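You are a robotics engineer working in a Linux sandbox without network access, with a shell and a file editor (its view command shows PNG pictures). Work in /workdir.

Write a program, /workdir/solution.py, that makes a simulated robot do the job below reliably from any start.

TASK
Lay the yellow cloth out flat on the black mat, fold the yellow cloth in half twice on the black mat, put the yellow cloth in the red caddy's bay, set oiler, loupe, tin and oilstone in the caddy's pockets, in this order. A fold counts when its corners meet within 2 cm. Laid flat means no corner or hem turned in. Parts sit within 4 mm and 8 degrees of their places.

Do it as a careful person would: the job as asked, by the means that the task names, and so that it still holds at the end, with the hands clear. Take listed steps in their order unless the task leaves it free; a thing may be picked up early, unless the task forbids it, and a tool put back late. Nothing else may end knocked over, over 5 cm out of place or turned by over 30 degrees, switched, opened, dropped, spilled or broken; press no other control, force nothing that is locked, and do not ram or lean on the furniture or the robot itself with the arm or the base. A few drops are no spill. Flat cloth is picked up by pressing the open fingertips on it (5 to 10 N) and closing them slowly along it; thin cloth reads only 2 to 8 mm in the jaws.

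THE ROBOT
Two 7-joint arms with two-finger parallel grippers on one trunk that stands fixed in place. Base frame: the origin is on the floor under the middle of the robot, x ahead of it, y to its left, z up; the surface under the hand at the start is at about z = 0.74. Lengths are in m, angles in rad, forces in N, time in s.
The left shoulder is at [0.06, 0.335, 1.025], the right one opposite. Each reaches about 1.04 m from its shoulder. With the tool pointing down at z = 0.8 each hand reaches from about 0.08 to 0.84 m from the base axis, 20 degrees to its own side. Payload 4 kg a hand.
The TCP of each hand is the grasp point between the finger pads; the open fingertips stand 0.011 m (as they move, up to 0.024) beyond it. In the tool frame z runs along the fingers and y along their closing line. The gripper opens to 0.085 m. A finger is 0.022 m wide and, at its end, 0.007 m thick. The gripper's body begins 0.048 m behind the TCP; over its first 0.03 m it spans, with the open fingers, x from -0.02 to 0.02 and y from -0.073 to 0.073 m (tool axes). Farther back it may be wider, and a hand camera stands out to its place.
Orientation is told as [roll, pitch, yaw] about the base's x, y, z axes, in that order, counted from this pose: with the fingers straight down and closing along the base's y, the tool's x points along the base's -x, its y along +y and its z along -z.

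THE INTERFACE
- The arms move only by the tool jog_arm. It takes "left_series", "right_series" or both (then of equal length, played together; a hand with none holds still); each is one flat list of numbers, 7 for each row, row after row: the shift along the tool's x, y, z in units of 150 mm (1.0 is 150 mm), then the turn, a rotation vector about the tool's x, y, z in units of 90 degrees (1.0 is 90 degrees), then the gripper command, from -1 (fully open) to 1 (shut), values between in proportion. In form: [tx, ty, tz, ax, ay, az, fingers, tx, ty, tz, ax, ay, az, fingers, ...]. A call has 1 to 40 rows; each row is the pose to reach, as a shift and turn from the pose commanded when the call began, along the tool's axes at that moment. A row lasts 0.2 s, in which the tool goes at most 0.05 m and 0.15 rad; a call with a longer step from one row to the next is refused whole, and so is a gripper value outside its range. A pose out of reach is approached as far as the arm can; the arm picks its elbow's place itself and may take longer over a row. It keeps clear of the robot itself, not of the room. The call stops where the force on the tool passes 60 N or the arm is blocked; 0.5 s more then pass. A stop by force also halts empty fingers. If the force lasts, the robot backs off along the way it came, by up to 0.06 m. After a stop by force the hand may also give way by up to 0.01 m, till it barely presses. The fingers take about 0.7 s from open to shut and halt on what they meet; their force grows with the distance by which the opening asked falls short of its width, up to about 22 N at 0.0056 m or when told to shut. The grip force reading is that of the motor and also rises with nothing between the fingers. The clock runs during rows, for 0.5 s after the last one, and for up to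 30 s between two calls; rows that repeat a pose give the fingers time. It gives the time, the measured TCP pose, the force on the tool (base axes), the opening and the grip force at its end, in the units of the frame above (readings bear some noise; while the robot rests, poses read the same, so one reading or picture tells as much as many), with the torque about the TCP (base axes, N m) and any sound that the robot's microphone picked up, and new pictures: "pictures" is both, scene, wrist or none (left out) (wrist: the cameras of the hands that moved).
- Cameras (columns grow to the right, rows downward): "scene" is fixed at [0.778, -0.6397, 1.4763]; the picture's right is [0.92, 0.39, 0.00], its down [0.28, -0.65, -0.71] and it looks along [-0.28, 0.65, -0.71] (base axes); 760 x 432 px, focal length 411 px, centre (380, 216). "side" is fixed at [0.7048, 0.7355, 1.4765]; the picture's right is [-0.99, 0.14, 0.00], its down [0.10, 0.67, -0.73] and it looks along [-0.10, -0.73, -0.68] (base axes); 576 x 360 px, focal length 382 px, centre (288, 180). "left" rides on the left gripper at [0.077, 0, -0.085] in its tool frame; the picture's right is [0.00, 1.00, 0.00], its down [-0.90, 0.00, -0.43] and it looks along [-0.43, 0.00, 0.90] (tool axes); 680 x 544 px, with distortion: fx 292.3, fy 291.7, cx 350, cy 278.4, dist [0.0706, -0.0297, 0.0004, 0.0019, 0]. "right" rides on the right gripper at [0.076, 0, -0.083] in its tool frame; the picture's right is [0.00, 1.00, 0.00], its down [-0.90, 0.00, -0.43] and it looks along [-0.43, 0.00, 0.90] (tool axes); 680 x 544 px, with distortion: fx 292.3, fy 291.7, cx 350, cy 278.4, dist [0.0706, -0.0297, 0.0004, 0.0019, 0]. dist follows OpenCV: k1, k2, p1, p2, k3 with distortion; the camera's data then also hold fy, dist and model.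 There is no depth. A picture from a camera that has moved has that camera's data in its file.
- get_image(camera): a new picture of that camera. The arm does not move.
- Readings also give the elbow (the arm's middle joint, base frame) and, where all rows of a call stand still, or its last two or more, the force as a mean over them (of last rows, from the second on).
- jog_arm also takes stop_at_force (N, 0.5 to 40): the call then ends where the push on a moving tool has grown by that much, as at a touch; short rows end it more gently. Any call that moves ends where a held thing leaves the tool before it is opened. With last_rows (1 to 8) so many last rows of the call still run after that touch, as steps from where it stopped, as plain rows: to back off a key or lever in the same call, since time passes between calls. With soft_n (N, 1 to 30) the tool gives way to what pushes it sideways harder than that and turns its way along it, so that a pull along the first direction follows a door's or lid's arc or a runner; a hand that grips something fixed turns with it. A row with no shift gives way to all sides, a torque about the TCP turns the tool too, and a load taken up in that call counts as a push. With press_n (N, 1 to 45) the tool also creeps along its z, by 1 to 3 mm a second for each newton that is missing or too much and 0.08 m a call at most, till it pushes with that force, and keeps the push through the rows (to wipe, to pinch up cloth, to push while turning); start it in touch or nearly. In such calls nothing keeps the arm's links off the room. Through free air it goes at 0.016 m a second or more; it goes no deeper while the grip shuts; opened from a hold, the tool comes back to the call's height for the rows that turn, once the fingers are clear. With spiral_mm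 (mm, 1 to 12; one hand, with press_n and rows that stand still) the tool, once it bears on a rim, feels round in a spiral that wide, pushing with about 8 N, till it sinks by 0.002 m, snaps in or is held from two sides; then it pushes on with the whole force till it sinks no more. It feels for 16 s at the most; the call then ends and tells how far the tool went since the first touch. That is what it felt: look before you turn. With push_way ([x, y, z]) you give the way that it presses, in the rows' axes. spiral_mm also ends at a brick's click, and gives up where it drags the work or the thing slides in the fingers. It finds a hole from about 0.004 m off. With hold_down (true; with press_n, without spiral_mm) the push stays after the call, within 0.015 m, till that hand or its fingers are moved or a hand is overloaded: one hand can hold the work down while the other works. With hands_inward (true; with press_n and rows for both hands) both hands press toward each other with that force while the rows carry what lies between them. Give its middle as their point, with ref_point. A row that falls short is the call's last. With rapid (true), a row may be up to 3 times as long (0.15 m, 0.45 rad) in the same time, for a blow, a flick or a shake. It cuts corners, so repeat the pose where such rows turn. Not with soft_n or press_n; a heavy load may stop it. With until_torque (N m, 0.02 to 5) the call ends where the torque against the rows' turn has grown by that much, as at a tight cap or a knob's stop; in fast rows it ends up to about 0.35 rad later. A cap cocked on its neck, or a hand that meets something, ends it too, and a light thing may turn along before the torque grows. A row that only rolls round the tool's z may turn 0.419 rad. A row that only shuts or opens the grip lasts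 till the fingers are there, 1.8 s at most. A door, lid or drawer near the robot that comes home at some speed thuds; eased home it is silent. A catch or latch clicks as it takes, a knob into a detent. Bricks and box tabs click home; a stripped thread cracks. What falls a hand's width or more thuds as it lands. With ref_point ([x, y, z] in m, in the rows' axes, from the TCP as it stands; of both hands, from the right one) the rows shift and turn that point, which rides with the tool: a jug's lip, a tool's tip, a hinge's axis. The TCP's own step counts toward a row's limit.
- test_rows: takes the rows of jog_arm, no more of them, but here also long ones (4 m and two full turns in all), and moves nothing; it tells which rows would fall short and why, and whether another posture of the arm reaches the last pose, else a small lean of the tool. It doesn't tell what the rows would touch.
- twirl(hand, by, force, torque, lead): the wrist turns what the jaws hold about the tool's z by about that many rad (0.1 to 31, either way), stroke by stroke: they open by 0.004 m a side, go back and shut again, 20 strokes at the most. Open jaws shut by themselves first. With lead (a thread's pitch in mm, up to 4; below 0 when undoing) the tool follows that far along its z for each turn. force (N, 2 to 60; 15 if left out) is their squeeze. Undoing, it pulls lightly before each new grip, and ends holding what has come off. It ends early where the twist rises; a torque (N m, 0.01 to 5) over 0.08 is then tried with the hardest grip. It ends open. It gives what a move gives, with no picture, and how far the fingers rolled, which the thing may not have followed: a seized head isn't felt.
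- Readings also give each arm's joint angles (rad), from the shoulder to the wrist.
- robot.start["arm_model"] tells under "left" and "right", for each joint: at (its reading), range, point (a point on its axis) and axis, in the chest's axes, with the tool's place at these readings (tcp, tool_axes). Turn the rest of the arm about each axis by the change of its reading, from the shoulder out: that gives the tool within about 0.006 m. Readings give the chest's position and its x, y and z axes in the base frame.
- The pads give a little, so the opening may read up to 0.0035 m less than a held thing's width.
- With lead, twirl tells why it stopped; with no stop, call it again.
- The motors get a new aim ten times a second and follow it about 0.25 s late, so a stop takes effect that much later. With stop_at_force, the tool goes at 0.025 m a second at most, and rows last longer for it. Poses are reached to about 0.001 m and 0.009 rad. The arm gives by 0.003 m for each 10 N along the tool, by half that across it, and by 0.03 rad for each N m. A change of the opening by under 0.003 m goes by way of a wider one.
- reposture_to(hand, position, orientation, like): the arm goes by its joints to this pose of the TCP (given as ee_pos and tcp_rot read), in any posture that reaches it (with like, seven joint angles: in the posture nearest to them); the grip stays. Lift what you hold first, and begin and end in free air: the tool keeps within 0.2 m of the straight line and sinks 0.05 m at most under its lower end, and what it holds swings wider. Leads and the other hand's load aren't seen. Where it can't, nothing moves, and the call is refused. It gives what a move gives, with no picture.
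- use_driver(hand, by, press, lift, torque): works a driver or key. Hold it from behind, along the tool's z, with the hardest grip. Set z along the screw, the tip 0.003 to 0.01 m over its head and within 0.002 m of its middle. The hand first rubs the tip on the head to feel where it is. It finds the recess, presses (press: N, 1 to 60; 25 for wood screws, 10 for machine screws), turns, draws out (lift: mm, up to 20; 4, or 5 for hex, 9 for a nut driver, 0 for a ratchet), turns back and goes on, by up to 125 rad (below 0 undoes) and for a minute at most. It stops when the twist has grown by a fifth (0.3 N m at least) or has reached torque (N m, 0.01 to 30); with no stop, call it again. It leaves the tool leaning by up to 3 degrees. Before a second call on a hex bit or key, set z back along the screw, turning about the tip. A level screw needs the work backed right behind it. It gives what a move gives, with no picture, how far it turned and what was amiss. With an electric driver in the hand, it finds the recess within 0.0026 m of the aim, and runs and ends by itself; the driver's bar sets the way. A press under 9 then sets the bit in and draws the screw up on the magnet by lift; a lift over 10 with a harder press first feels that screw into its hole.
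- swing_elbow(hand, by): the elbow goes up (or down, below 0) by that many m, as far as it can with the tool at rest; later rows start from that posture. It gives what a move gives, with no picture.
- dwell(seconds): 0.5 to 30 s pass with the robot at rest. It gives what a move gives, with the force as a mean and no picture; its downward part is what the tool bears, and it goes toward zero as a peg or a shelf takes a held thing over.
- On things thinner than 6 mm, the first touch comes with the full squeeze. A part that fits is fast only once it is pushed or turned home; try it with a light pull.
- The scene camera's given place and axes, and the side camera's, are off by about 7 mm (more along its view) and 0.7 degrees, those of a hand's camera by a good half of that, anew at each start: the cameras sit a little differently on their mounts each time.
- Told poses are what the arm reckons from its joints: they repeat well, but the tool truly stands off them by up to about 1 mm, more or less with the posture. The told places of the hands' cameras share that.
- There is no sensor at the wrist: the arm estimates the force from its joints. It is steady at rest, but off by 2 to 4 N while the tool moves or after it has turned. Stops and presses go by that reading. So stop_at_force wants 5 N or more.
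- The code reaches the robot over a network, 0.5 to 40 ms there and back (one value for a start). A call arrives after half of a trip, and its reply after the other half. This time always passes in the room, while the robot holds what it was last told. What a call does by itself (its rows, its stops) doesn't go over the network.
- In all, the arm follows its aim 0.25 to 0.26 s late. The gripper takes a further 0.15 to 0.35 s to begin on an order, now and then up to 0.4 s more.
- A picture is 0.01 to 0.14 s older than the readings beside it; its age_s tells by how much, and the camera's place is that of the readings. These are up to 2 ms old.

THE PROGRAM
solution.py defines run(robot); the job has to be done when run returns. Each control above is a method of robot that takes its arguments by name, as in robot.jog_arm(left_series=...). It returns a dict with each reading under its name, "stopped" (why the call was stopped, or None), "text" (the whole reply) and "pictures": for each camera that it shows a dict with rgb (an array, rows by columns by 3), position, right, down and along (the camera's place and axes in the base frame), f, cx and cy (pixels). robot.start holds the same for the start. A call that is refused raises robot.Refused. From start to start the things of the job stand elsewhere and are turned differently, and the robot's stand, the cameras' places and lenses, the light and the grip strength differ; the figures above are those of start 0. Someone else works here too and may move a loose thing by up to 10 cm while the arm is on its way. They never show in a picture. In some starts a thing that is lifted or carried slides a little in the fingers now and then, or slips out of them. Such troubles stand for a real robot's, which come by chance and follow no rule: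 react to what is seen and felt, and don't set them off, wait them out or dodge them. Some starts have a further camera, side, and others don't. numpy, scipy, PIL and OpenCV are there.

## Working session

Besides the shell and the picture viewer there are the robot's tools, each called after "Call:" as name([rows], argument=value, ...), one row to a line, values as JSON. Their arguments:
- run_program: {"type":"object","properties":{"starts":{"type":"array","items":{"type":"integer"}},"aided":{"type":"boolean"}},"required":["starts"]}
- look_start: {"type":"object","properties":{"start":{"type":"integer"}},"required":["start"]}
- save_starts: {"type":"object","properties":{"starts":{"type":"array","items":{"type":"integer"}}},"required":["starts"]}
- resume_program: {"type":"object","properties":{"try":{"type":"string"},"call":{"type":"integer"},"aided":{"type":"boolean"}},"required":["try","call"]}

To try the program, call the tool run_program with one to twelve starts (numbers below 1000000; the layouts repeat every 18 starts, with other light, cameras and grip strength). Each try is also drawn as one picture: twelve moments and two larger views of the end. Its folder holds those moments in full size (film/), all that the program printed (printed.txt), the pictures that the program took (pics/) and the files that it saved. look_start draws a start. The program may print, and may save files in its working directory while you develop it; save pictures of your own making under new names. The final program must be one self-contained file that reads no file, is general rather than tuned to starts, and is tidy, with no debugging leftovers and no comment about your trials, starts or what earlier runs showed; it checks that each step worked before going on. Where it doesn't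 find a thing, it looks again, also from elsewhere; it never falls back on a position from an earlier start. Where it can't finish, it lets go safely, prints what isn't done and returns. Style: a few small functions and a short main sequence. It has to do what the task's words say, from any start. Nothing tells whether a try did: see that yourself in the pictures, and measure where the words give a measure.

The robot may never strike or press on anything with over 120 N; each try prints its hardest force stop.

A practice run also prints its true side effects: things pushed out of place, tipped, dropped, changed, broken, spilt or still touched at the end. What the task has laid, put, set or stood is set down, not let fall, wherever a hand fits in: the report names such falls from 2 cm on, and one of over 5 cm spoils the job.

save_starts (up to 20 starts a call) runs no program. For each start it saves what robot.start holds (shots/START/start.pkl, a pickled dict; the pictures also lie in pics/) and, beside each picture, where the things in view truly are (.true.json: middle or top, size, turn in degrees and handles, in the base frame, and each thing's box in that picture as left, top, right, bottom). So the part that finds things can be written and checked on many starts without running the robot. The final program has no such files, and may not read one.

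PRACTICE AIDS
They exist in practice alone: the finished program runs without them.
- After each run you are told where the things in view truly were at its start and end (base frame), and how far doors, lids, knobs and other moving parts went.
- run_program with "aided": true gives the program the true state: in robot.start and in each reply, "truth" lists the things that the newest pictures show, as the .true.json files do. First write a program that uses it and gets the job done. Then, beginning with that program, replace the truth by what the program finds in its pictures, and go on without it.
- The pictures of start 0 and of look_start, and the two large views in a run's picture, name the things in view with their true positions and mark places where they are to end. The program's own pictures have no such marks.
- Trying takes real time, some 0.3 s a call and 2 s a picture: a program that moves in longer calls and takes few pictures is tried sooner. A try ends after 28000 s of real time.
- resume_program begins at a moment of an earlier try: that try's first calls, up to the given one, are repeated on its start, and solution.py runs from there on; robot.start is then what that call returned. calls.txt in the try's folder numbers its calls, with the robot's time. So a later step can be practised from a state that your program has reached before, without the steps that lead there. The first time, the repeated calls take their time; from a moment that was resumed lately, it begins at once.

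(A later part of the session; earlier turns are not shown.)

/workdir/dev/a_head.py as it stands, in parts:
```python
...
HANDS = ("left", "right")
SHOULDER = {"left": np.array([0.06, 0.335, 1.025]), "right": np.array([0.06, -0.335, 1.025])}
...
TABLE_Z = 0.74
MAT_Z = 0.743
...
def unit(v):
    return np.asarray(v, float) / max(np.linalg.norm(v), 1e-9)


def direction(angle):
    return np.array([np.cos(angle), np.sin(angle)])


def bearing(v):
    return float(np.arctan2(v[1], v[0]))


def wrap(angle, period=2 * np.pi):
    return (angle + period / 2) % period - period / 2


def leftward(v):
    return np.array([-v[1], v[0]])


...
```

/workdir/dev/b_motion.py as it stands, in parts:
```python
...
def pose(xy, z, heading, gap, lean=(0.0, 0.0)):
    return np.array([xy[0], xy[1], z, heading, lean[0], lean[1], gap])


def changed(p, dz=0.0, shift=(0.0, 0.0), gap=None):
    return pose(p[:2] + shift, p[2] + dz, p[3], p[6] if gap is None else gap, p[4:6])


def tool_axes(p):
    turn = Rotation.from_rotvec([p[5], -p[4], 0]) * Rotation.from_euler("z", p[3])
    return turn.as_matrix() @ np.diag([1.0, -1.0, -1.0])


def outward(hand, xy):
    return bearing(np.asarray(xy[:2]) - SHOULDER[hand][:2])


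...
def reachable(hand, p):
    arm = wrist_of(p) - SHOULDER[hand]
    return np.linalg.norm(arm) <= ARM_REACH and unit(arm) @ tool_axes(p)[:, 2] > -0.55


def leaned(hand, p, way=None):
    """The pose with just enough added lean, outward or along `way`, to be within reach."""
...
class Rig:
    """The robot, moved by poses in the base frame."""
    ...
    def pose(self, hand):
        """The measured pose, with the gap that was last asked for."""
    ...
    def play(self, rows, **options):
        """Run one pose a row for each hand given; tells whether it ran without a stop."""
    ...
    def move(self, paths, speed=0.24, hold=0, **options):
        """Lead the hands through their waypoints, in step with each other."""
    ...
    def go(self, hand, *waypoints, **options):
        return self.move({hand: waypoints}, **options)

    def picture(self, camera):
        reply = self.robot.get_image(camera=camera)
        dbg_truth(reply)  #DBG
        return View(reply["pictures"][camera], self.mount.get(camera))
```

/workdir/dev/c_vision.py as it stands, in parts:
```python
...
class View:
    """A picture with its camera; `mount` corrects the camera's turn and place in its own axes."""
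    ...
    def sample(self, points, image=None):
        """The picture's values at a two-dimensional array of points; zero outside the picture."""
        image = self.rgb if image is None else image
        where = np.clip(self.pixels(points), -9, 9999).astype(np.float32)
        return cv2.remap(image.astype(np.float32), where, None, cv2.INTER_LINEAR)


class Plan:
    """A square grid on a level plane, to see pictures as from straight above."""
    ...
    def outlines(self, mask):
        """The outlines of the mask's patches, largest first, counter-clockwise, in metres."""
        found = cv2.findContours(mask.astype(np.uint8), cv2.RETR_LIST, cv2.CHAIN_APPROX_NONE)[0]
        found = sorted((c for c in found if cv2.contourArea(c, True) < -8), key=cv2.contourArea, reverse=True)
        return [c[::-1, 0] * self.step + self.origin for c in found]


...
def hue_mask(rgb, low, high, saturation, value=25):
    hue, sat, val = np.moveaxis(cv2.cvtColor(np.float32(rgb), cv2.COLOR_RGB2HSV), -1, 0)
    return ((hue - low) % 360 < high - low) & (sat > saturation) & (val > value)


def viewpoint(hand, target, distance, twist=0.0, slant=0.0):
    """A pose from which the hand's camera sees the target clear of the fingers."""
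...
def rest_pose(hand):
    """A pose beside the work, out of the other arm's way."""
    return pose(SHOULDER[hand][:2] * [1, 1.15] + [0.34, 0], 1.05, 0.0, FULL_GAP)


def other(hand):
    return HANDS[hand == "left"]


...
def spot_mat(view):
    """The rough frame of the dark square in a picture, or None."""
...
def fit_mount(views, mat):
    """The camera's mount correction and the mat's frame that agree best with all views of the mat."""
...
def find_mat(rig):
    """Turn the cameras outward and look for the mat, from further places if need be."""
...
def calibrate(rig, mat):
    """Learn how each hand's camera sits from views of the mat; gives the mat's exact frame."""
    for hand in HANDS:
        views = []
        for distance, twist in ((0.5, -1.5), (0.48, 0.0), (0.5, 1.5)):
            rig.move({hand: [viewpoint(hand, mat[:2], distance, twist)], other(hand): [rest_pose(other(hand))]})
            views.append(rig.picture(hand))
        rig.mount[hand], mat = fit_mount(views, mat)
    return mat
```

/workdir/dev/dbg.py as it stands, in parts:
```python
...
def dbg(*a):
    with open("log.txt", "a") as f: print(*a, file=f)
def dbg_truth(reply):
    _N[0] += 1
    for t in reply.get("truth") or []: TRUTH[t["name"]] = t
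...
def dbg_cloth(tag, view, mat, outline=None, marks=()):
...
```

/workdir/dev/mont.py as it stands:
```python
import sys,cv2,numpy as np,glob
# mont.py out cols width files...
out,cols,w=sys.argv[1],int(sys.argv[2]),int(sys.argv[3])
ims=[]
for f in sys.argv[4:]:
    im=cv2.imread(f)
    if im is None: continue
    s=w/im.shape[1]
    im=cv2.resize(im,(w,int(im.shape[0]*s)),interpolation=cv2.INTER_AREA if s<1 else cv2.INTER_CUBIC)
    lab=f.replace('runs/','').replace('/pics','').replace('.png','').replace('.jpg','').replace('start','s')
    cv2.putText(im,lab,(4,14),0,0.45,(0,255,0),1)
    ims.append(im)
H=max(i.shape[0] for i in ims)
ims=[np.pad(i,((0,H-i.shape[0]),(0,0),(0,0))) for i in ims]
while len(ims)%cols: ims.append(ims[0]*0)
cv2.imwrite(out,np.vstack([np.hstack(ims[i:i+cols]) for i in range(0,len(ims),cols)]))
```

```bash
cd /workdir; python3 - <<'E'
s=open('dev/c_vision.py').read()
s=s.replace("""        rig.mount[hand], mat = fit_mount(views, mat)
""","""        nearer = spot_mat(views[1])
        rig.mount[hand], mat = fit_mount(views, mat if nearer is None else nearer)
""")
open('dev/c_vision.py','w').write(s)
E
cat > dev/d_cloth.py <<'E'

# ---------------------------------------------------------------- seeing the cloth

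def resampled(outline, step=0.002):
    closed = ndimage.gaussian_filter1d(outline, 1.5, axis=0, mode="wrap")
    closed = np.vstack([closed, closed[:1]])
    run = np.concatenate([[0], np.cumsum(np.linalg.norm(np.diff(closed, axis=0), axis=1))])
    ticks = np.arange(0, run[-1], step)
    return np.stack([np.interp(ticks, run, closed[:, k]) for k in (0, 1)], 1)


def cloth_outline(view, near, z=MAT_Z + 0.002, half=0.4, step=0.001):
    """The outline of the largest broad yellow patch, a point every 2 mm, or None."""
    plan = Plan(near, half, z, step)
    mask = np.uint8(view.sample(plan.points, hue_mask(view.rgb, 33, 68, 0.4, 45)) > 0.5)
    broad = cv2.distanceTransform(mask, cv2.DIST_L2, 3) * step
    if broad.max() < 0.016:
        return None
    labels = cv2.connectedComponents(mask)[1]
    return resampled(plan.outlines(labels == labels.flat[broad.argmax()])[0])


def tips(outline, arm=14):
    """Each outline point's inner angle and the way inward from it."""
    before, after = np.roll(outline, arm, 0) - outline, np.roll(outline, -arm, 0) - outline
    start = np.arctan2(after[:, 1], after[:, 0])
    angle = (np.arctan2(before[:, 1], before[:, 0]) - start) % (2 * np.pi)
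    return angle, direction(start + angle / 2).T


def nearest_hand(xy):
    return min(HANDS, key=lambda hand: np.linalg.norm(xy[:2] - SHOULDER[hand][:2]))


def look_at_cloth(rig, mat, tag=""):
    hand = nearest_hand(mat)
    rig.move({hand: [viewpoint(hand, mat[:2], 0.48)], other(hand): [aside(rig, other(hand), mat)]})
    view = rig.picture(hand)
    outline = cloth_outline(view, mat)
    dbg_cloth(tag, view, mat, outline)  #DBG
    return outline


def aside(rig, hand, mat):
    way = outward(hand, mat)
    return leaned(hand, pose(mat[:2] - 0.38 * direction(way), 0.98, way, 0.04))


# ---------------------------------------------------------------- handling the cloth

def on_tips(hand, xy, z, heading, gap, way=None):
    """The pose, leaning as reach requires, whose fingertips end at the point (xy, z)."""
    way = direction(outward(hand, xy)) if way is None else way
    for lean in np.arange(0, 1.5, 0.02):
        p = pose(xy, z, heading, gap, lean * way)
        axes = tool_axes(p)
        p[:3] += axes @ [0.011 * np.clip(axes[2, 0] / 0.2, -1, 1), 0, -0.024]
        if reachable(hand, p):
            break
    return p


def pinch_pose(hand, xy, z, heading, gap):
    """A pose to pinch at a point with both fingertips level, as near to the heading as reach allows."""
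    way = outward(hand, xy)
    for twist in wrap(heading - way, np.pi) * np.linspace(1, 0, 11):
        p = on_tips(hand, xy, z, way + twist, gap, direction(way + twist))
        if np.linalg.norm(p[4:6]) < 0.55:
            break
    return p


def pinch(rig, poses, force=7):
    rig.move({hand: [leaned(hand, changed(p, dz=0.08)), changed(p, dz=0.005)] for hand, p in poses.items()})
    rows = {hand: [changed(rig.pose(hand), gap=p[6] * k) for k in (1, 1, 1, 0.8, 0.6, 0.4, 0.2, 0, 0, 0)] for hand, p in poses.items()}
    rig.play(rows, press_n=force)


def let_go(rig, hands, gap=0.035):
    rig.move({hand: [changed(rig.pose(hand), gap=gap)] for hand in hands}, hold=1)
    rig.move({hand: [leaned(hand, changed(rig.pose(hand), dz=0.09))] for hand in hands})


def lay_one(rig, hand, end, way):
    here = rig.pose(hand)
    start = end - 0.46 * way
    turn = outward(hand, end)
    rig.go(hand, on_tips(hand, here[:2], MAT_Z + 0.3, here[3], 0), on_tips(hand, here[:2], MAT_Z + 0.48, here[3], 0),
           on_tips(hand, start, MAT_Z + 0.46, turn, 0), hold=2)
    rig.go(hand, on_tips(hand, start, MAT_Z + 0.39, turn, 0), on_tips(hand, (start + end) / 2, MAT_Z + 0.19, turn, 0), on_tips(hand, end, MAT_Z + 0.008, turn, 0), speed=0.2)
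    let_go(rig, [hand])


def lay_two(rig, points, inward, end, way, depth=0.29):
    order = np.argsort([-p[1] for p in points])
    spots = {hand: points[i] + 0.02 * inward[i] for hand, i in zip(HANDS, order)}
    poses = {hand: pinch_pose(hand, spots[hand], MAT_Z, bearing(inward[i]), 0.035) for hand, i in zip(HANDS, order)}
    pinch(rig, poses)
    span = spots["left"] - spots["right"]
    middle = (spots["left"] + spots["right"]) / 2
    turn = wrap(bearing(leftward(way)) - bearing(span), np.pi)
    def held(xy, height, part):
        half = direction(bearing(span) + turn * part) * (np.linalg.norm(span) / 2 - 0.004)
        return {hand: on_tips(hand, xy + sign * half, MAT_Z + height, poses[hand][3] + turn * part, 0) for hand, sign in zip(HANDS, (1, -1))}
    def through(*stations, **options):
        rig.move({hand: [s[hand] for s in stations] for hand in HANDS}, **options)
    start = end - (depth + 0.03) * way
    through(held(middle, 0.15, 0), held(middle, 0.33, 0.3), held((middle + start) / 2, 0.33, 0.65), held(start, 0.32, 1), hold=2, pictures="scene")
    through(held(start, depth - 0.01, 1), held((start + end) / 2, depth / 2 - 0.01, 1), held(end, 0.006, 1), speed=0.18)
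    let_go(rig, HANDS)
    return held(end, 0, 1)

E
cat > dev/e3.py <<'E'
def run(robot):
    rig = Rig(robot); dbg_truth(robot.start); _N[0] = 0
    mat = calibrate(rig, find_mat(rig))
    dbg("mat", mat, TRUTH["black mat"])
    heap = np.array(TRUTH["yellow cloth"]["centre"][:2])
    rig.go("right", viewpoint("right", heap, 0.42))
    view = rig.picture("right")
    o = cloth_outline(view, heap, TABLE_Z + 0.003)
    ang, inw = tips(o)
    parts = np.array([TRUTH[n]["centre"][:2] for n in ("black loupe", "small oiler", "marking blue tin", "orange oilstone") if n in TRUTH])
    clear = np.minimum(np.linalg.norm(o[:, None] - parts, axis=2).min(1), np.linalg.norm(o - TRUTH["small oiler"]["centre"][:2], axis=1) - 0.06)
    i = np.argmin(ang + 10 * (clear < 0.075))
    dbg_cloth("heap", view, np.r_[heap, 0], o, [o[i]])
    pinch(rig, {"right": pinch_pose("right", o[i] + 0.02 * inw[i], TABLE_Z, bearing(inw[i]), 0.035)})
    s = 1 if mat[1] > 0 else -1
    diag = unit([1, s]); hand = "right"
    for k in range(2):
        way = diag * (1 if hand == nearest_hand(mat) else -1)
        end = mat[:2] + 0.2 * way - 0.02 * diag
        lay_one(rig, hand, end, way)
        o = look_at_cloth(rig, mat, f"one{k}")
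        ang, inw = tips(o)
        i = np.argmax(np.linalg.norm(o - end, axis=1))
        if k == 0:
            rig.move({hand: [rest_pose(hand)]})
            hand = other(hand)
            pinch(rig, {hand: pinch_pose(hand, o[i] + 0.02 * inw[i], MAT_Z, bearing(inw[i]), 0.035)})
    j = np.argmax(np.linalg.norm(o - o[i], axis=1))
    way = unit([1, -s])
    ends = lay_two(rig, o[[i, j]], inw[[i, j]], mat[:2] + 0.01 * way, way, 0.25)
    o = look_at_cloth(rig, mat, "two0")
    ang, inw = tips(o)
    i = np.argmin(o @ way); j = np.argmin(o @ diag)
    ends = lay_two(rig, o[[i, j]], inw[[i, j]], mat[:2] - [0.14, 0], np.array([-1.0, 0]))
    o = look_at_cloth(rig, mat, "two1")
E
cat > dev/mk.sh <<'E'
#!/bin/bash
# mk.sh main.py : debug build
cd /workdir; cat dev/a_head.py dev/b_motion.py dev/c_vision.py dev/d_cloth.py $(ls dev/e_parts.py 2>/dev/null) dev/dbg.py "$@" > solution.py; python3 -m py_compile solution.py; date
E
chmod +x dev/mk.sh; dev/mk.sh dev/e3.py; python3 - <<'E'
import pickle
exec(open('/workdir/solution.py').read())
d=pickle.load(open('/workdir/shots/14/start.pkl','rb'))
o=cloth_outline(View(d['pictures']['right']),(0.4,-0.17))
a,i=tips(o); k=a.argmin(); print(len(o),o[k],a[k],i[k],a.mean())
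for h in HANDS:
  for t in ((0.72,0.245),(0.67,-0.355)):
    for tw in (-1.5,0,1.5): print(h,t,tw,np.round(viewpoint(h,np.array(t),0.5,tw),2))
E
```

```text
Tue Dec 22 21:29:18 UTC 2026
266 [ 0.31038985 -0.20744356] 1.631070735175305 [0.99371991 0.11189615] 2.8108986900540254
left (0.72, 0.245) -1.5 [ 0.66  0.27  1.15 -1.64  0.15 -0.02  0.08]
left (0.72, 0.245) 0 [ 0.65  0.25  1.15 -0.14  0.12 -0.02  0.08]
left (0.72, 0.245) 1.5 [ 0.66  0.24  1.15  1.36  0.15 -0.02  0.08]
left (0.67, -0.355) -1.5 [ 0.56 -0.21  1.12 -2.35  0.3  -0.34  0.08]
left (0.67, -0.355) 0 [ 0.54 -0.21  1.11 -0.85  0.3  -0.34  0.08]
left (0.67, -0.355) 1.5 [ 0.54 -0.23  1.12  0.65  0.3  -0.34  0.08]
right (0.72, 0.245) -1.5 [ 0.58  0.15  1.12 -0.78  0.32  0.28  0.08]
right (0.72, 0.245) 0 [0.59 0.13 1.12 0.72 0.29 0.26 0.08]
right (0.72, 0.245) 1.5 [0.6  0.12 1.12 2.22 0.32 0.28 0.08]
right (0.67, -0.355) -1.5 [ 0.62 -0.34  1.15 -1.53  0.12 -0.    0.08]
right (0.67, -0.355) 0 [ 0.59 -0.35  1.15 -0.03  0.15 -0.    0.08]
right (0.67, -0.355) 1.5 [ 0.62 -0.37  1.15  1.47  0.12 -0.    0.08]
```

Call:
run_program(starts=[0,1,2,4,6,8,9,12], aided=true)

```text
start 0: the program ran to its end; ended at 141 s after 48 calls; force stops 1, the hardest at 60 N; side effects: none; picture: runs/004_start0/film.png
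truly, at the start (base frame, m): yellow cloth middle [0.372, -0.053, 0.759], its own corners [[0.306, -0.125, 0.741], [0.327, -0.022, 0.741], [0.391, 0.084, 0.741], [0.299, -0.117, 0.743]], 28% lying open; black mat top [0.72, 0.195, 0.743], turned -90.0 degrees; red caddy's bay top [0.782, -0.16, 0.744], turned -90.0 degrees; black loupe middle [0.501, -0.154, 0.76], turned -86.0 degrees; small oiler middle [0.541, -0.287, 0.799], turned -167.0 degrees; marking blue tin middle [0.41, -0.278, 0.756], turned -1.0 degrees; orange oilstone middle [0.432, -0.073, 0.752], turned -144.0 degrees; blue lead middle [0.612, -0.425, 0.746]; blue plug middle [0.732, -0.383, 0.751], turned -90.0 degrees; red caddy middle [0.75, -0.16, 0.755], turned -90.0 degrees; blue plug middle [0.732, -0.467, 0.751], turned -90.0 degrees; yellow lead middle [0.612, -0.575, 0.746]; yellow plug middle [0.732, -0.533, 0.751], turned -90.0 degrees
truly, at the end (base frame, m): yellow cloth middle [0.728, 0.156, 0.753], its own corners [[0.841, 0.127, 0.744], [0.619, 0.204, 0.744], [0.663, 0.169, 0.744], [0.893, 0.142, 0.752]], 43% lying open; black mat top [0.72, 0.195, 0.743], turned -90.0 degrees; red caddy's bay top [0.782, -0.16, 0.744], turned -90.0 degrees; black loupe middle [0.501, -0.154, 0.76], turned -86.0 degrees; small oiler middle [0.541, -0.287, 0.799], turned -167.0 degrees; marking blue tin middle [0.41, -0.278, 0.756], turned -1.0 degrees; orange oilstone middle [0.432, -0.073, 0.752], turned -144.0 degrees; red caddy middle [0.75, -0.16, 0.755], turned -90.0 degrees
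truly, parts that move: door lever turns from 0 (shut) to 40 (open) degrees: -0 at the start, -0 to -0 on the way, -0 at the end

start 1: the program ran to its end; ended at 131 s after 48 calls; force stops 0; side effects: none; picture: runs/004_start1/film.png
truly, at the start (base frame, m): yellow cloth middle [0.387, -0.197, 0.756], its own corners [[0.313, -0.264, 0.741], [0.369, -0.156, 0.741], [0.421, -0.118, 0.762], [0.328, -0.276, 0.744]], 25% lying open; black mat top [0.67, 0.095, 0.743], turned -90.0 degrees; red caddy's bay top [0.732, -0.26, 0.744], turned -90.0 degrees; black loupe middle [0.413, -0.075, 0.76], turned -11.0 degrees; small oiler middle [0.525, -0.432, 0.799], turned 89.0 degrees; marking blue tin middle [0.468, -0.208, 0.756], turned -169.0 degrees; orange oilstone middle [0.483, -0.337, 0.752], turned 46.0 degrees; red caddy middle [0.7, -0.26, 0.755], turned -90.0 degrees; blue plug middle [0.682, -0.483, 0.751], turned -90.0 degrees; blue lead middle [0.562, -0.525, 0.746]; blue plug middle [0.682, -0.567, 0.751], turned -90.0 degrees; yellow plug middle [0.682, -0.633, 0.751], turned -90.0 degrees; yellow lead middle [0.562, -0.675, 0.746]
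truly, at the end (base frame, m): yellow cloth middle [0.641, 0.075, 0.75], its own corners [[0.716, 0.023, 0.744], [0.802, 0.178, 0.745], [0.513, 0.217, 0.751], [0.547, -0.027, 0.744]], 75% lying open; black mat top [0.67, 0.095, 0.743], turned -90.0 degrees; red caddy's bay top [0.732, -0.26, 0.744], turned -90.0 degrees; black loupe middle [0.413, -0.075, 0.76], turned -11.0 degrees; small oiler middle [0.525, -0.432, 0.799], turned 89.0 degrees; marking blue tin middle [0.468, -0.208, 0.756], turned -169.0 degrees; orange oilstone middle [0.483, -0.337, 0.752], turned 46.0 degrees; red caddy middle [0.7, -0.26, 0.755], turned -90.0 degrees
truly, parts that move: door lever turns from 0 (shut) to 40 (open) degrees: -0 at the start, -0 to -0 on the way, -0 at the end

start 2: the program ran to its end; ended at 140 s after 48 calls; force stops 0; side effects: none; picture: runs/004_start2/film.png
truly, at the start (base frame, m): yellow cloth middle [0.334, -0.142, 0.759], its own corners [[0.244, -0.186, 0.741], [0.286, -0.104, 0.741], [0.374, -0.102, 0.798], [0.284, -0.217, 0.747]], 23% lying open; black mat top [0.67, 0.145, 0.743], turned -90.0 degrees; red caddy's bay top [0.732, -0.21, 0.744], turned -90.0 degrees; black loupe middle [0.393, -0.063, 0.76], turned 61.0 degrees; small oiler middle [0.48, -0.301, 0.799], turned 100.0 degrees; marking blue tin middle [0.507, -0.151, 0.756], turned 82.0 degrees; orange oilstone middle [0.417, -0.225, 0.752], turned -25.0 degrees; red caddy middle [0.7, -0.21, 0.755], turned -90.0 degrees; blue lead middle [0.562, -0.475, 0.746]; blue plug middle [0.682, -0.433, 0.751], turned -90.0 degrees; blue plug middle [0.682, -0.517, 0.751], turned -90.0 degrees
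truly, at the end (base frame, m): yellow cloth middle [0.649, 0.148, 0.748], its own corners [[0.777, 0.294, 0.744], [0.509, 0.276, 0.744], [0.513, 0.033, 0.744], [0.767, 0.053, 0.744]], 80% lying open; black mat top [0.67, 0.145, 0.743], turned -90.0 degrees; red caddy's bay top [0.732, -0.21, 0.744], turned -90.0 degrees; black loupe middle [0.393, -0.063, 0.76], turned 61.0 degrees; small oiler middle [0.48, -0.301, 0.799], turned 100.0 degrees; marking blue tin middle [0.507, -0.151, 0.756], turned 82.0 degrees; orange oilstone middle [0.417, -0.225, 0.752], turned -25.0 degrees; red caddy middle [0.7, -0.21, 0.755], turned -90.0 degrees
truly, parts that move: door lever turns from 0 (shut) to 40 (open) degrees: -0 at the start, -0 to -0 on the way, -0 at the end

start 4: the program ran to its end; ended at 135 s after 48 calls; force stops 0; side effects: none; picture: runs/004_start4/film.png
truly, at the start (base frame, m): yellow cloth middle [0.44, -0.102, 0.763], its own corners [[0.375, -0.172, 0.746], [0.403, -0.075, 0.741], [0.476, -0.055, 0.747], [0.424, -0.202, 0.749]], 20% lying open; black mat top [0.72, 0.195, 0.743], turned -90.0 degrees; red caddy's bay top [0.782, -0.16, 0.744], turned -90.0 degrees; black loupe middle [0.497, -0.034, 0.76], turned -74.0 degrees; small oiler middle [0.387, -0.301, 0.799], turned -36.0 degrees; marking blue tin middle [0.549, -0.114, 0.756], turned 63.0 degrees; orange oilstone middle [0.384, -0.004, 0.752], turned -59.0 degrees; red caddy middle [0.75, -0.16, 0.755], turned -90.0 degrees; blue lead middle [0.612, -0.425, 0.746]; blue plug middle [0.732, -0.383, 0.751], turned -90.0 degrees
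truly, at the end (base frame, m): yellow cloth middle [0.694, 0.255, 0.752], its own corners [[0.635, 0.075, 0.762], [0.54, 0.325, 0.744], [0.746, 0.351, 0.744], [0.736, 0.315, 0.747]], 54% lying open; black mat top [0.72, 0.195, 0.743], turned -90.0 degrees; red caddy's bay top [0.782, -0.16, 0.744], turned -90.0 degrees; black loupe middle [0.497, -0.034, 0.76], turned -74.0 degrees; small oiler middle [0.387, -0.301, 0.799], turned -36.0 degrees; marking blue tin middle [0.549, -0.114, 0.756], turned 63.0 degrees; orange oilstone middle [0.384, -0.004, 0.752], turned -59.0 degrees; red caddy middle [0.75, -0.16, 0.755], turned -90.0 degrees

start 6: the program ran to its end; ended at 135 s after 48 calls; force stops 0; side effects: none; picture: runs/004_start6/film.png
truly, at the start (base frame, m): yellow cloth middle [0.417, -0.085, 0.758], its own corners [[0.355, -0.151, 0.741], [0.395, -0.045, 0.741], [0.444, -0.044, 0.78], [0.365, -0.158, 0.743]], 23% lying open; black mat top [0.72, 0.245, 0.743], turned -90.0 degrees; red caddy's bay top [0.782, -0.11, 0.744], turned -90.0 degrees; black loupe middle [0.451, 0.103, 0.76], turned -88.0 degrees; small oiler middle [0.48, -0.075, 0.799], turned 11.0 degrees; marking blue tin middle [0.571, -0.212, 0.756], turned -98.0 degrees; orange oilstone middle [0.567, -0.019, 0.752], turned -36.0 degrees; blue lead middle [0.612, -0.375, 0.746]; red caddy middle [0.75, -0.11, 0.755], turned -90.0 degrees; blue plug middle [0.732, -0.333, 0.751], turned -90.0 degrees; yellow lead middle [0.612, -0.525, 0.746]; yellow plug middle [0.732, -0.483, 0.751], turned -90.0 degrees
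truly, at the end (base frame, m): yellow cloth middle [0.678, 0.21, 0.75], its own corners [[0.564, 0.347, 0.755], [0.574, 0.114, 0.744], [0.735, 0.111, 0.744], [0.814, 0.288, 0.763]], 68% lying open; black mat top [0.72, 0.245, 0.743], turned -90.0 degrees; red caddy's bay top [0.782, -0.11, 0.744], turned -90.0 degrees; black loupe middle [0.451, 0.103, 0.76], turned -88.0 degrees; small oiler middle [0.48, -0.075, 0.799], turned 11.0 degrees; marking blue tin middle [0.571, -0.212, 0.756], turned -98.0 degrees; orange oilstone middle [0.567, -0.019, 0.752], turned -36.0 degrees; red caddy middle [0.75, -0.11, 0.755], turned -90.0 degrees
truly, parts that move: door lever turns from 0 (shut) to 40 (open) degrees: -0 at the start, -0 to -0 on the way, -0 at the end

start 8: the program ran to its end; ended at 117 s after 48 calls; force stops 0; side effects: none; picture: runs/004_start8/film.png
truly, at the start (base frame, m): yellow cloth middle [0.43, -0.202, 0.757], its own corners [[0.357, -0.255, 0.74], [0.36, -0.185, 0.741], [0.487, -0.177, 0.741], [0.448, -0.279, 0.756]], 28% lying open; black mat top [0.67, 0.045, 0.743], turned -90.0 degrees; red caddy's bay top [0.732, -0.31, 0.744], turned -90.0 degrees; black loupe middle [0.504, -0.301, 0.76], turned -127.0 degrees; small oiler middle [0.506, -0.379, 0.799], turned 106.0 degrees; marking blue tin middle [0.339, -0.17, 0.757], turned -19.0 degrees; orange oilstone middle [0.347, -0.284, 0.753], turned 60.0 degrees; red caddy middle [0.7, -0.31, 0.755], turned -90.0 degrees; blue lead middle [0.562, -0.575, 0.746]
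truly, at the end (base frame, m): yellow cloth middle [0.644, 0.05, 0.752], its own corners [[0.734, 0.188, 0.749], [0.517, 0.158, 0.744], [0.512, -0.083, 0.747], [0.708, -0.067, 0.749]], 66% lying open; black mat top [0.67, 0.045, 0.743], turned -90.0 degrees; red caddy's bay top [0.732, -0.31, 0.744], turned -90.0 degrees; black loupe middle [0.504, -0.301, 0.76], turned -127.0 degrees; small oiler middle [0.506, -0.379, 0.799], turned 106.0 degrees; marking blue tin middle [0.342, -0.166, 0.756], turned -8.0 degrees; orange oilstone middle [0.347, -0.284, 0.752], turned 60.0 degrees; red caddy middle [0.7, -0.31, 0.755], turned -90.0 degrees
truly, parts that move: door lever turns from 0 (shut) to 40 (open) degrees: -0 at the start, -0 to -0 on the way, -0 at the end

start 9: the program crashed; ended at 8 s after 13 calls; force stops 0; side effects: none; picture: runs/004_start9/film.png
truly, at the start (base frame, m): yellow cloth middle [0.379, -0.13, 0.755], its own corners [[0.304, -0.185, 0.741], [0.339, -0.092, 0.741], [0.421, -0.088, 0.771], [0.358, -0.227, 0.743]], 24% lying open; black mat top [0.72, 0.095, 0.743], turned -90.0 degrees; red caddy's bay top [0.782, -0.26, 0.744], turned -90.0 degrees; black loupe middle [0.479, 0.055, 0.76], turned -4.0 degrees; small oiler middle [0.398, -0.283, 0.799], turned 116.0 degrees; marking blue tin middle [0.54, -0.157, 0.756], turned 31.0 degrees; orange oilstone middle [0.525, -0.259, 0.752], turned 44.0 degrees; blue lead middle [0.612, -0.525, 0.746]; blue plug middle [0.732, -0.483, 0.751], turned -90.0 degrees; red caddy middle [0.75, -0.26, 0.755], turned -90.0 degrees; blue plug middle [0.732, -0.567, 0.751], turned -90.0 degrees; yellow plug middle [0.732, -0.633, 0.751], turned -90.0 degrees;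 yellow lead middle [0.612, -0.675, 0.746]; yellow plug middle [0.732, -0.717, 0.751], turned -90.0 degrees
truly, at the end (base frame, m): yellow cloth middle [0.379, -0.13, 0.755], its own corners [[0.304, -0.185, 0.741], [0.339, -0.092, 0.741], [0.421, -0.088, 0.771], [0.358, -0.227, 0.743]], 24% lying open; black mat top [0.72, 0.095, 0.743], turned -90.0 degrees; red caddy's bay top [0.782, -0.26, 0.744], turned -90.0 degrees; black loupe middle [0.479, 0.055, 0.76], turned -4.0 degrees; small oiler middle [0.398, -0.283, 0.799], turned 116.0 degrees; marking blue tin middle [0.54, -0.157, 0.756], turned 31.0 degrees; orange oilstone middle [0.525, -0.259, 0.752], turned 44.0 degrees; blue lead middle [0.612, -0.525, 0.746]; blue plug middle [0.732, -0.483, 0.751], turned -90.0 degrees; red caddy middle [0.75, -0.26, 0.755], turned -90.0 degrees; blue plug middle [0.732, -0.567, 0.751], turned -90.0 degrees; yellow lead middle [0.612, -0.675, 0.746]; yellow plug middle [0.732, -0.633, 0.751], turned -90.0 degrees
Traceback (most recent call last):
  File "solution.py", line 483, in run
    mat = calibrate(rig, find_mat(rig))
  File "solution.py", line 333, in calibrate
    rig.mount[hand], mat = fit_mount(views, mat if nearer is None else nearer)
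                           ~~~~~~~~~^^^^^^^^^^^^^^^^^^^^^^^^^^^^^^^^^^^^^^^^^^
  File "solution.py", line 307, in fit_mount
    raise Failure("the mat's edges could not be measured")
<run_path>.Failure: the mat's edges could not be measured

start 12: the program crashed; ended at 6 s after 7 calls; force stops 0; side effects: none; picture: runs/004_start12/film.png
truly, at the start (base frame, m): yellow cloth middle [0.379, -0.676, 0.765], its own corners [[0.319, -0.703, 0.741], [0.355, -0.625, 0.741], [0.404, -0.618, 0.784], [0.318, -0.728, 0.743]], 22% lying open; black mat top [0.67, -0.355, 0.743], turned -90.0 degrees; red caddy's bay top [0.732, -0.71, 0.744], turned -90.0 degrees; black loupe middle [0.391, -0.594, 0.76], turned -40.0 degrees; small oiler middle [0.386, -0.829, 0.799], turned 84.0 degrees; marking blue tin middle [0.505, -0.611, 0.756], turned 117.0 degrees; orange oilstone middle [0.421, -0.702, 0.752], turned -179.0 degrees; red caddy middle [0.7, -0.71, 0.755], turned -90.0 degrees
truly, at the end (base frame, m): yellow cloth middle [0.379, -0.676, 0.765], its own corners [[0.319, -0.703, 0.741], [0.355, -0.625, 0.741], [0.404, -0.618, 0.784], [0.318, -0.728, 0.743]], 22% lying open; black mat top [0.67, -0.355, 0.743], turned -90.0 degrees; red caddy's bay top [0.732, -0.71, 0.744], turned -90.0 degrees; black loupe middle [0.391, -0.594, 0.76], turned -40.0 degrees; small oiler middle [0.386, -0.829, 0.799], turned 84.0 degrees; marking blue tin middle [0.505, -0.611, 0.756], turned 117.0 degrees; orange oilstone middle [0.421, -0.702, 0.752], turned -179.0 degrees
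Traceback (most recent call last):
  File "solution.py", line 483, in run
    mat = calibrate(rig, find_mat(rig))
  File "solution.py", line 333, in calibrate
    rig.mount[hand], mat = fit_mount(views, mat if nearer is None else nearer)
                           ~~~~~~~~~^^^^^^^^^^^^^^^^^^^^^^^^^^^^^^^^^^^^^^^^^^
  File "solution.py", line 307, in fit_mount
    raise Failure("the mat's edges could not be measured")
<run_path>.Failure: the mat's edges could not be measured
```

```bash
cd /workdir; grep -h -E "^mount|^mat" runs/004_*/log.txt | cut -c1-130; for s in 0 1 2 4 6 8 9 12; do echo == $s; grep -E "MISS|stop" runs/004_start$s/log.txt | cut -c1-420 | head -4; done; python3 dev/mont.py pics/m.png 6 330 $(for k in 1 2 3 4 5; do for s in 0 1 2 4 6 8; do ls runs/004_start$s/d0$k.jpg; done; done)
```

```text
mount [ 3.200e-03 -3.000e-03 -9.000e-04 -3.400e-03 -1.000e-04  3.800e-03
mount [-0.0037  0.0049 -0.0089 -0.0066 -0.0047 -0.0056  0.7204  0.1952  0.0052] 395 0.00039469196418104313
mat [0.72039381 0.19515079 0.00523727] {'name': 'black mat', 'top': [0.72, 0.195, 0.743], 'size': [0.396, 0.396], 'yaw': -90.0}
mount [-6.000e-03  5.500e-03  8.700e-03 -1.200e-03 -9.000e-04  7.100e-03
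mount [-7.200e-03 -5.500e-03  3.300e-03 -8.000e-04 -1.600e-03  4.000e-04
mat [ 0.66966917  0.09625559 -0.00253067] {'name': 'black mat', 'top': [0.67, 0.095, 0.743], 'size': [0.396, 0.396], 'yaw': -90.0}
mount [ 0.      0.      0.      0.      0.      0.      0.675  -0.3575  0.    ] 6 0.0
mount [-0.005   0.0015 -0.0028  0.0042 -0.0054  0.0014  0.6702  0.1459  0.0104] 402 1.200245349342044e-05
mount [ 5.800e-03  7.400e-03 -1.000e-04 -1.100e-03  2.700e-03 -4.800e-03
mat [0.67054641 0.14748201 0.0023427 ] {'name': 'black mat', 'top': [0.67, 0.145, 0.743], 'size': [0.396, 0.396], 'yaw': -90.0}
mount [ 5.000e-04 -7.000e-03  5.700e-03  1.700e-03 -3.300e-03  3.800e-03
mount [ 0.0033 -0.0033  0.0016 -0.0012 -0.0044  0.0133  0.719   0.1947  0.0011] 380 9.769080039231937e-06
mat [0.71902465 0.19472093 0.00112232] {'name': 'black mat', 'top': [0.72, 0.195, 0.743], 'size': [0.396, 0.396], 'yaw': -90.0}
mount [-0.0052 -0.0055  0.0066  0.0036 -0.0049  0.0086  0.7208  0.2447 -0.0094] 414 4.118878776510071e-05
mount [ 2.000e-03 -2.000e-03  6.900e-03  7.000e-04 -1.500e-03  1.400e-03
mat [ 0.72023867  0.24333127 -0.00399977] {'name': 'black mat', 'top': [0.72, 0.245, 0.743], 'size': [0.396, 0.396], 'yaw': -90.0}
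mount [-6.000e-03 -1.000e-03  3.500e-03 -3.300e-03  2.000e-04  6.200e-03
mount [-0.0056 -0.0085  0.0257  0.0038 -0.0018  0.001   0.6708  0.0434 -0.0239] 380 0.0003804635230870018
mat [ 0.67075386  0.04338364 -0.02391679] {'name': 'black mat', 'top': [0.67, 0.045, 0.743], 'size': [0.396, 0.396], 'yaw': -90.0}
mount [-0.000e+00  1.000e-04 -3.300e-03 -2.000e-04 -3.300e-03  2.400e-03
mount [-1.100e-03 -1.000e-03 -5.000e-04 -0.000e+00 -3.000e-04  6.000e-04
== 0
  #14 t=30.6 real=39  | r [0.36, -0.1, 0.981, 1.4, 0.593, 0.52] gap=0.0852 F=[-2.4, 1.4, -1.4] MISS 0.309 q=[-1.353, 0.162, -1.963, 2.531, -0.272, -0.115, 1.131]
  #18 t=49.6 real=90  | r [0.827, 0.316, 1.212, 0.687, 1.081, 0.921] gap=0.0 F=[-3.3, 0.0, 0.2] MISS 0.057 q=[0.691, 1.239, -0.368, 0.035, 0.358, 0.45, -0.014]
  #19 t=50.7 real=92  | r [0.83, 0.318, 1.204, 0.681, 1.087, 0.928] gap=0.0 F=[-3.4, 0.4, -0.7] MISS 0.576 q=[0.691, 1.257, -0.368, 0.03, 0.353, 0.428, -0.014]
  #21 t=53.3 real=95  | r [0.828, 0.317, 1.215, 0.677, 1.095, 0.938] gap=0.0348 F=[-3.5, 0.5, -1.0] MISS 0.079 q=[0.688, 1.241, -0.367, 0.044, 0.353, 0.419, -0.023]
== 1
  #14 t=30.1 real=38  | r [0.336, -0.154, 0.994, 1.225, 0.655, 0.305] gap=0.085 F=[1.2, 0.6, 1.6] MISS 0.328 q=[0.047, -0.311, -0.499, 2.534, -0.302, 0.171, 0.922]
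  #27 t=69.1 real=162  | l [0.478, -0.099, 1.222, -0.155, 0.209, -0.232] gap=0.0016 F=[-2.9, -2.7, -3.4] MISS 0.007 q=[0.805, 0.543, 0.047, 0.597, -0.045, 1.689, -0.627]
== 2
  #14 t=30.1 real=38  | r [0.331, -0.131, 0.995, 1.394, 0.591, 0.422] gap=0.0852 F=[-6.6, 4.8, 0.9] MISS 0.354 q=[-0.213, -0.321, -0.586, 2.525, -1.138, 0.344, 1.974]
  #27 t=72.8 real=206  | l [0.48, -0.051, 1.22, -0.075, 0.151, -0.138] gap=0.0024 F=[-4.6, -2.3, -1.9] MISS 0.009 q=[0.738, 0.559, 0.012, 0.546, -0.009, 1.831, -0.656]
== 4
  #14 t=29.5 real=37  | r [0.371, -0.105, 0.978, 1.291, 0.669, 0.435] gap=0.0852 F=[-6.0, 0.7, -3.5] MISS 0.291 q=[-0.639, -0.126, -1.162, 2.531, 0.707, -0.187, -0.03]
  #18 t=46.0 real=87  | r [0.83, 0.305, 1.209, 0.627, 1.071, 0.885] gap=0.002 F=[-5.1, -1.3, -4.2] MISS 0.061 q=[-2.424, -1.216, -1.641, 0.098, 1.525, -0.532, -3.06]
  #19 t=47.4 real=94  | r [0.831, 0.307, 1.207, 0.626, 1.074, 0.887] gap=0.002 F=[-3.9, -1.2, -4.1] MISS 0.574 q=[-2.436, -1.22, -1.759, 0.077, 1.656, -0.517, -3.081]
  #21 t=51.7 real=109  | r [0.831, 0.305, 1.228, 0.646, 1.086, 0.93] gap=0.0352 F=[-5.0, -0.4, -4.4] MISS 0.069 q=[-2.47, -1.206, -1.979, 0.038, 1.843, -0.494, -3.061]
== 6
  #14 t=32.2 real=41  | r [0.366, -0.087, 0.978, 1.362, 0.657, 0.482] gap=0.0851 F=[-4.4, -0.4, 1.5] MISS 0.305 q=[-0.775, 0.258, -1.672, 2.532, 2.079, 0.422, -1.381]
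  #18 t=45.6 real=68  | r [0.805, 0.326, 1.216, 0.666, 1.019, 0.904] gap=0.0 F=[-4.5, -1.6, 1.2] MISS 0.099 q=[0.714, 1.225, -1.061, 0.033, 1.086, 0.538, -0.094]
  #19 t=46.4 real=71  | r [0.806, 0.327, 1.214, 0.667, 1.021, 0.908] gap=0.0 F=[-5.1, -1.4, 2.0] MISS 0.555 q=[0.719, 1.232, -1.065, 0.021, 1.08, 0.534, -0.082]
  #21 t=49.1 real=74  | r [0.804, 0.326, 1.236, 0.669, 1.049, 0.932] gap=0.0347 F=[-4.3, -1.7, 1.8] MISS 0.068 q=[0.719, 1.216, -1.058, 0.021, 1.073, 0.51, -0.079]
== 8
  #14 t=28.5 real=37  | r [0.352, -0.173, 0.991, 1.147, 0.669, 0.263] gap=0.0852 F=[-3.9, -2.7, -2.5] MISS 0.297 q=[-0.01, -0.284, -0.487, 2.532, -0.286, 0.152, 0.908]
  #18 t=42.7 real=109  | r [0.828, 0.2, 1.213, 0.453, 0.99, 0.698] gap=0.0023 F=[-4.8, -4.1, -1.4] MISS 0.009 q=[0.459, 0.96, -0.616, 0.529, 0.766, 0.538, -0.442]
  #27 t=66.3 real=191  | l [0.477, -0.151, 1.221, -0.212, 0.271, -0.318] gap=0.0023 F=[2.9, -0.5, 0.0] MISS 0.008 q=[0.88, 0.55, 0.079, 0.628, -0.058, 1.546, -0.623]
== 9
  #1 t=2.8 real=4  | l [0.478, 0.231, 1.052, -1.934, 0.001, 0.002] gap=0.085 F=[0.0, 1.1, -1.1] MISS 0.173 q=[-0.075, 0.328, -0.429, 1.477, 0.14, 1.367, 1.571] | r [0.516, -0.386, 1.025, 2.095, 0.001, 0.003] gap=0.085 F=[-3.0, 0.1, 0.1] MISS 0.118 q=[0.572, 1.141, 2.059, 1.48, -1.134, 2.053, -3.063]
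  #2 t=3.6 real=5  | l [0.488, 0.225, 1.057, -1.931, 0.008, -0.006] gap=0.085 F=[0.5, 1.8, -1.9] MISS 0.207 q=[-0.065, 0.344, -0.429, 1.436, 0.14, 1.381, 1.564] | r [0.514, -0.386, 1.026, 2.095, 0.001, 0.003] gap=0.085 F=[-1.5, 0.1, -0.3] MISS 0.117 q=[0.572, 1.141, 2.059, 1.484, -1.133, 2.053, -3.061]
  #4 t=4.3 real=8  | l [0.498, 0.22, 1.061, -1.837, 0.02, -0.007] gap=0.085 F=[-0.9, 1.3, -1.7] MISS 0.188 q=[-0.035, 0.36, -0.41, 1.4, 0.143, 1.391, 1.463] | r [0.514, -0.387, 1.026, 2.086, 0.011, 0.001] gap=0.085 F=[-1.0, 0.1, 0.6] MISS 0.116 q=[0.576, 1.14, 2.065, 1.497, -1.133, 2.047, -3.06]
  #6 t=5.0 real=11  | l [0.503, 0.215, 1.065, -1.708, 0.024, -0.013] gap=0.085 F=[0.1, 3.0, -1.6] MISS 0.194 q=[-0.012, 0.365, -0.386, 1.375, 0.133, 1.398, 1.34] | r [0.512, -0.387, 1.025, 2.077, 0.009, 0.002] gap=0.085 F=[-1.3, 0.9, 0.8] MISS 0.115 q=[0.578, 1.141, 2.066, 1.504, -1.131, 2.046, -3.063]
== 12
  #1 t=3.7 real=4  | l [0.387, 0.169, 1.061, -1.573, 0.002, 0.002] gap=0.0852 F=[-1.2, -0.9, -0.8] MISS 0.217 q=[0.785, 0.136, 0.384, 1.672, -0.051, 1.344, 1.178] | r [0.415, -0.483, 1.086, 1.73, 0.003, -0.002] gap=0.0852 F=[0.4, -4.3, -0.2] MISS 0.105 q=[0.414, 0.979, 2.152, 1.559, -0.902, 2.049, -3.06]
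  #2 t=4.5 real=7  | l [0.399, 0.141, 1.064, -1.626, 0.022, -0.019] gap=0.0852 F=[-0.8, -1.1, 0.3] MISS 0.382 q=[0.796, 0.169, 0.358, 1.62, -0.07, 1.335, 1.199] | r [0.414, -0.483, 1.085, 1.722, 0.002, -0.004] gap=0.0852 F=[-0.4, -4.1, 0.1] MISS 0.105 q=[0.415, 0.981, 2.154, 1.564, -0.901, 2.047, -3.063]
  #4 t=5.3 real=9  | l [0.41, 0.117, 1.066, -1.572, 0.044, -0.044] gap=0.0852 F=[-3.1, -1.3, -0.1] MISS 0.362 q=[0.813, 0.199, 0.349, 1.58, -0.089, 1.318, 1.121] | r [0.413, -0.482, 1.086, 1.713, 0.002, -0.003] gap=0.0852 F=[-0.6, -3.8, -0.5] MISS 0.104 q=[0.417, 0.983, 2.157, 1.567, -0.901, 2.047, -3.068]
  #6 t=6.0 real=14  | l [0.416, 0.099, 1.069, -1.452, 0.057, -0.064] gap=0.0852 F=[-0.5, -0.8, 1.9] MISS 0.347 q=[0.833, 0.216, 0.354, 1.55, -0.108, 1.307, 0.988] | r [0.412, -0.482, 1.084, 1.713, 0.002, -0.003] gap=0.0852 F=[-0.6, -4.1, -0.1] MISS 0.104 q=[0.417, 0.983, 2.157, 1.573, -0.899, 2.046, -3.065]
```

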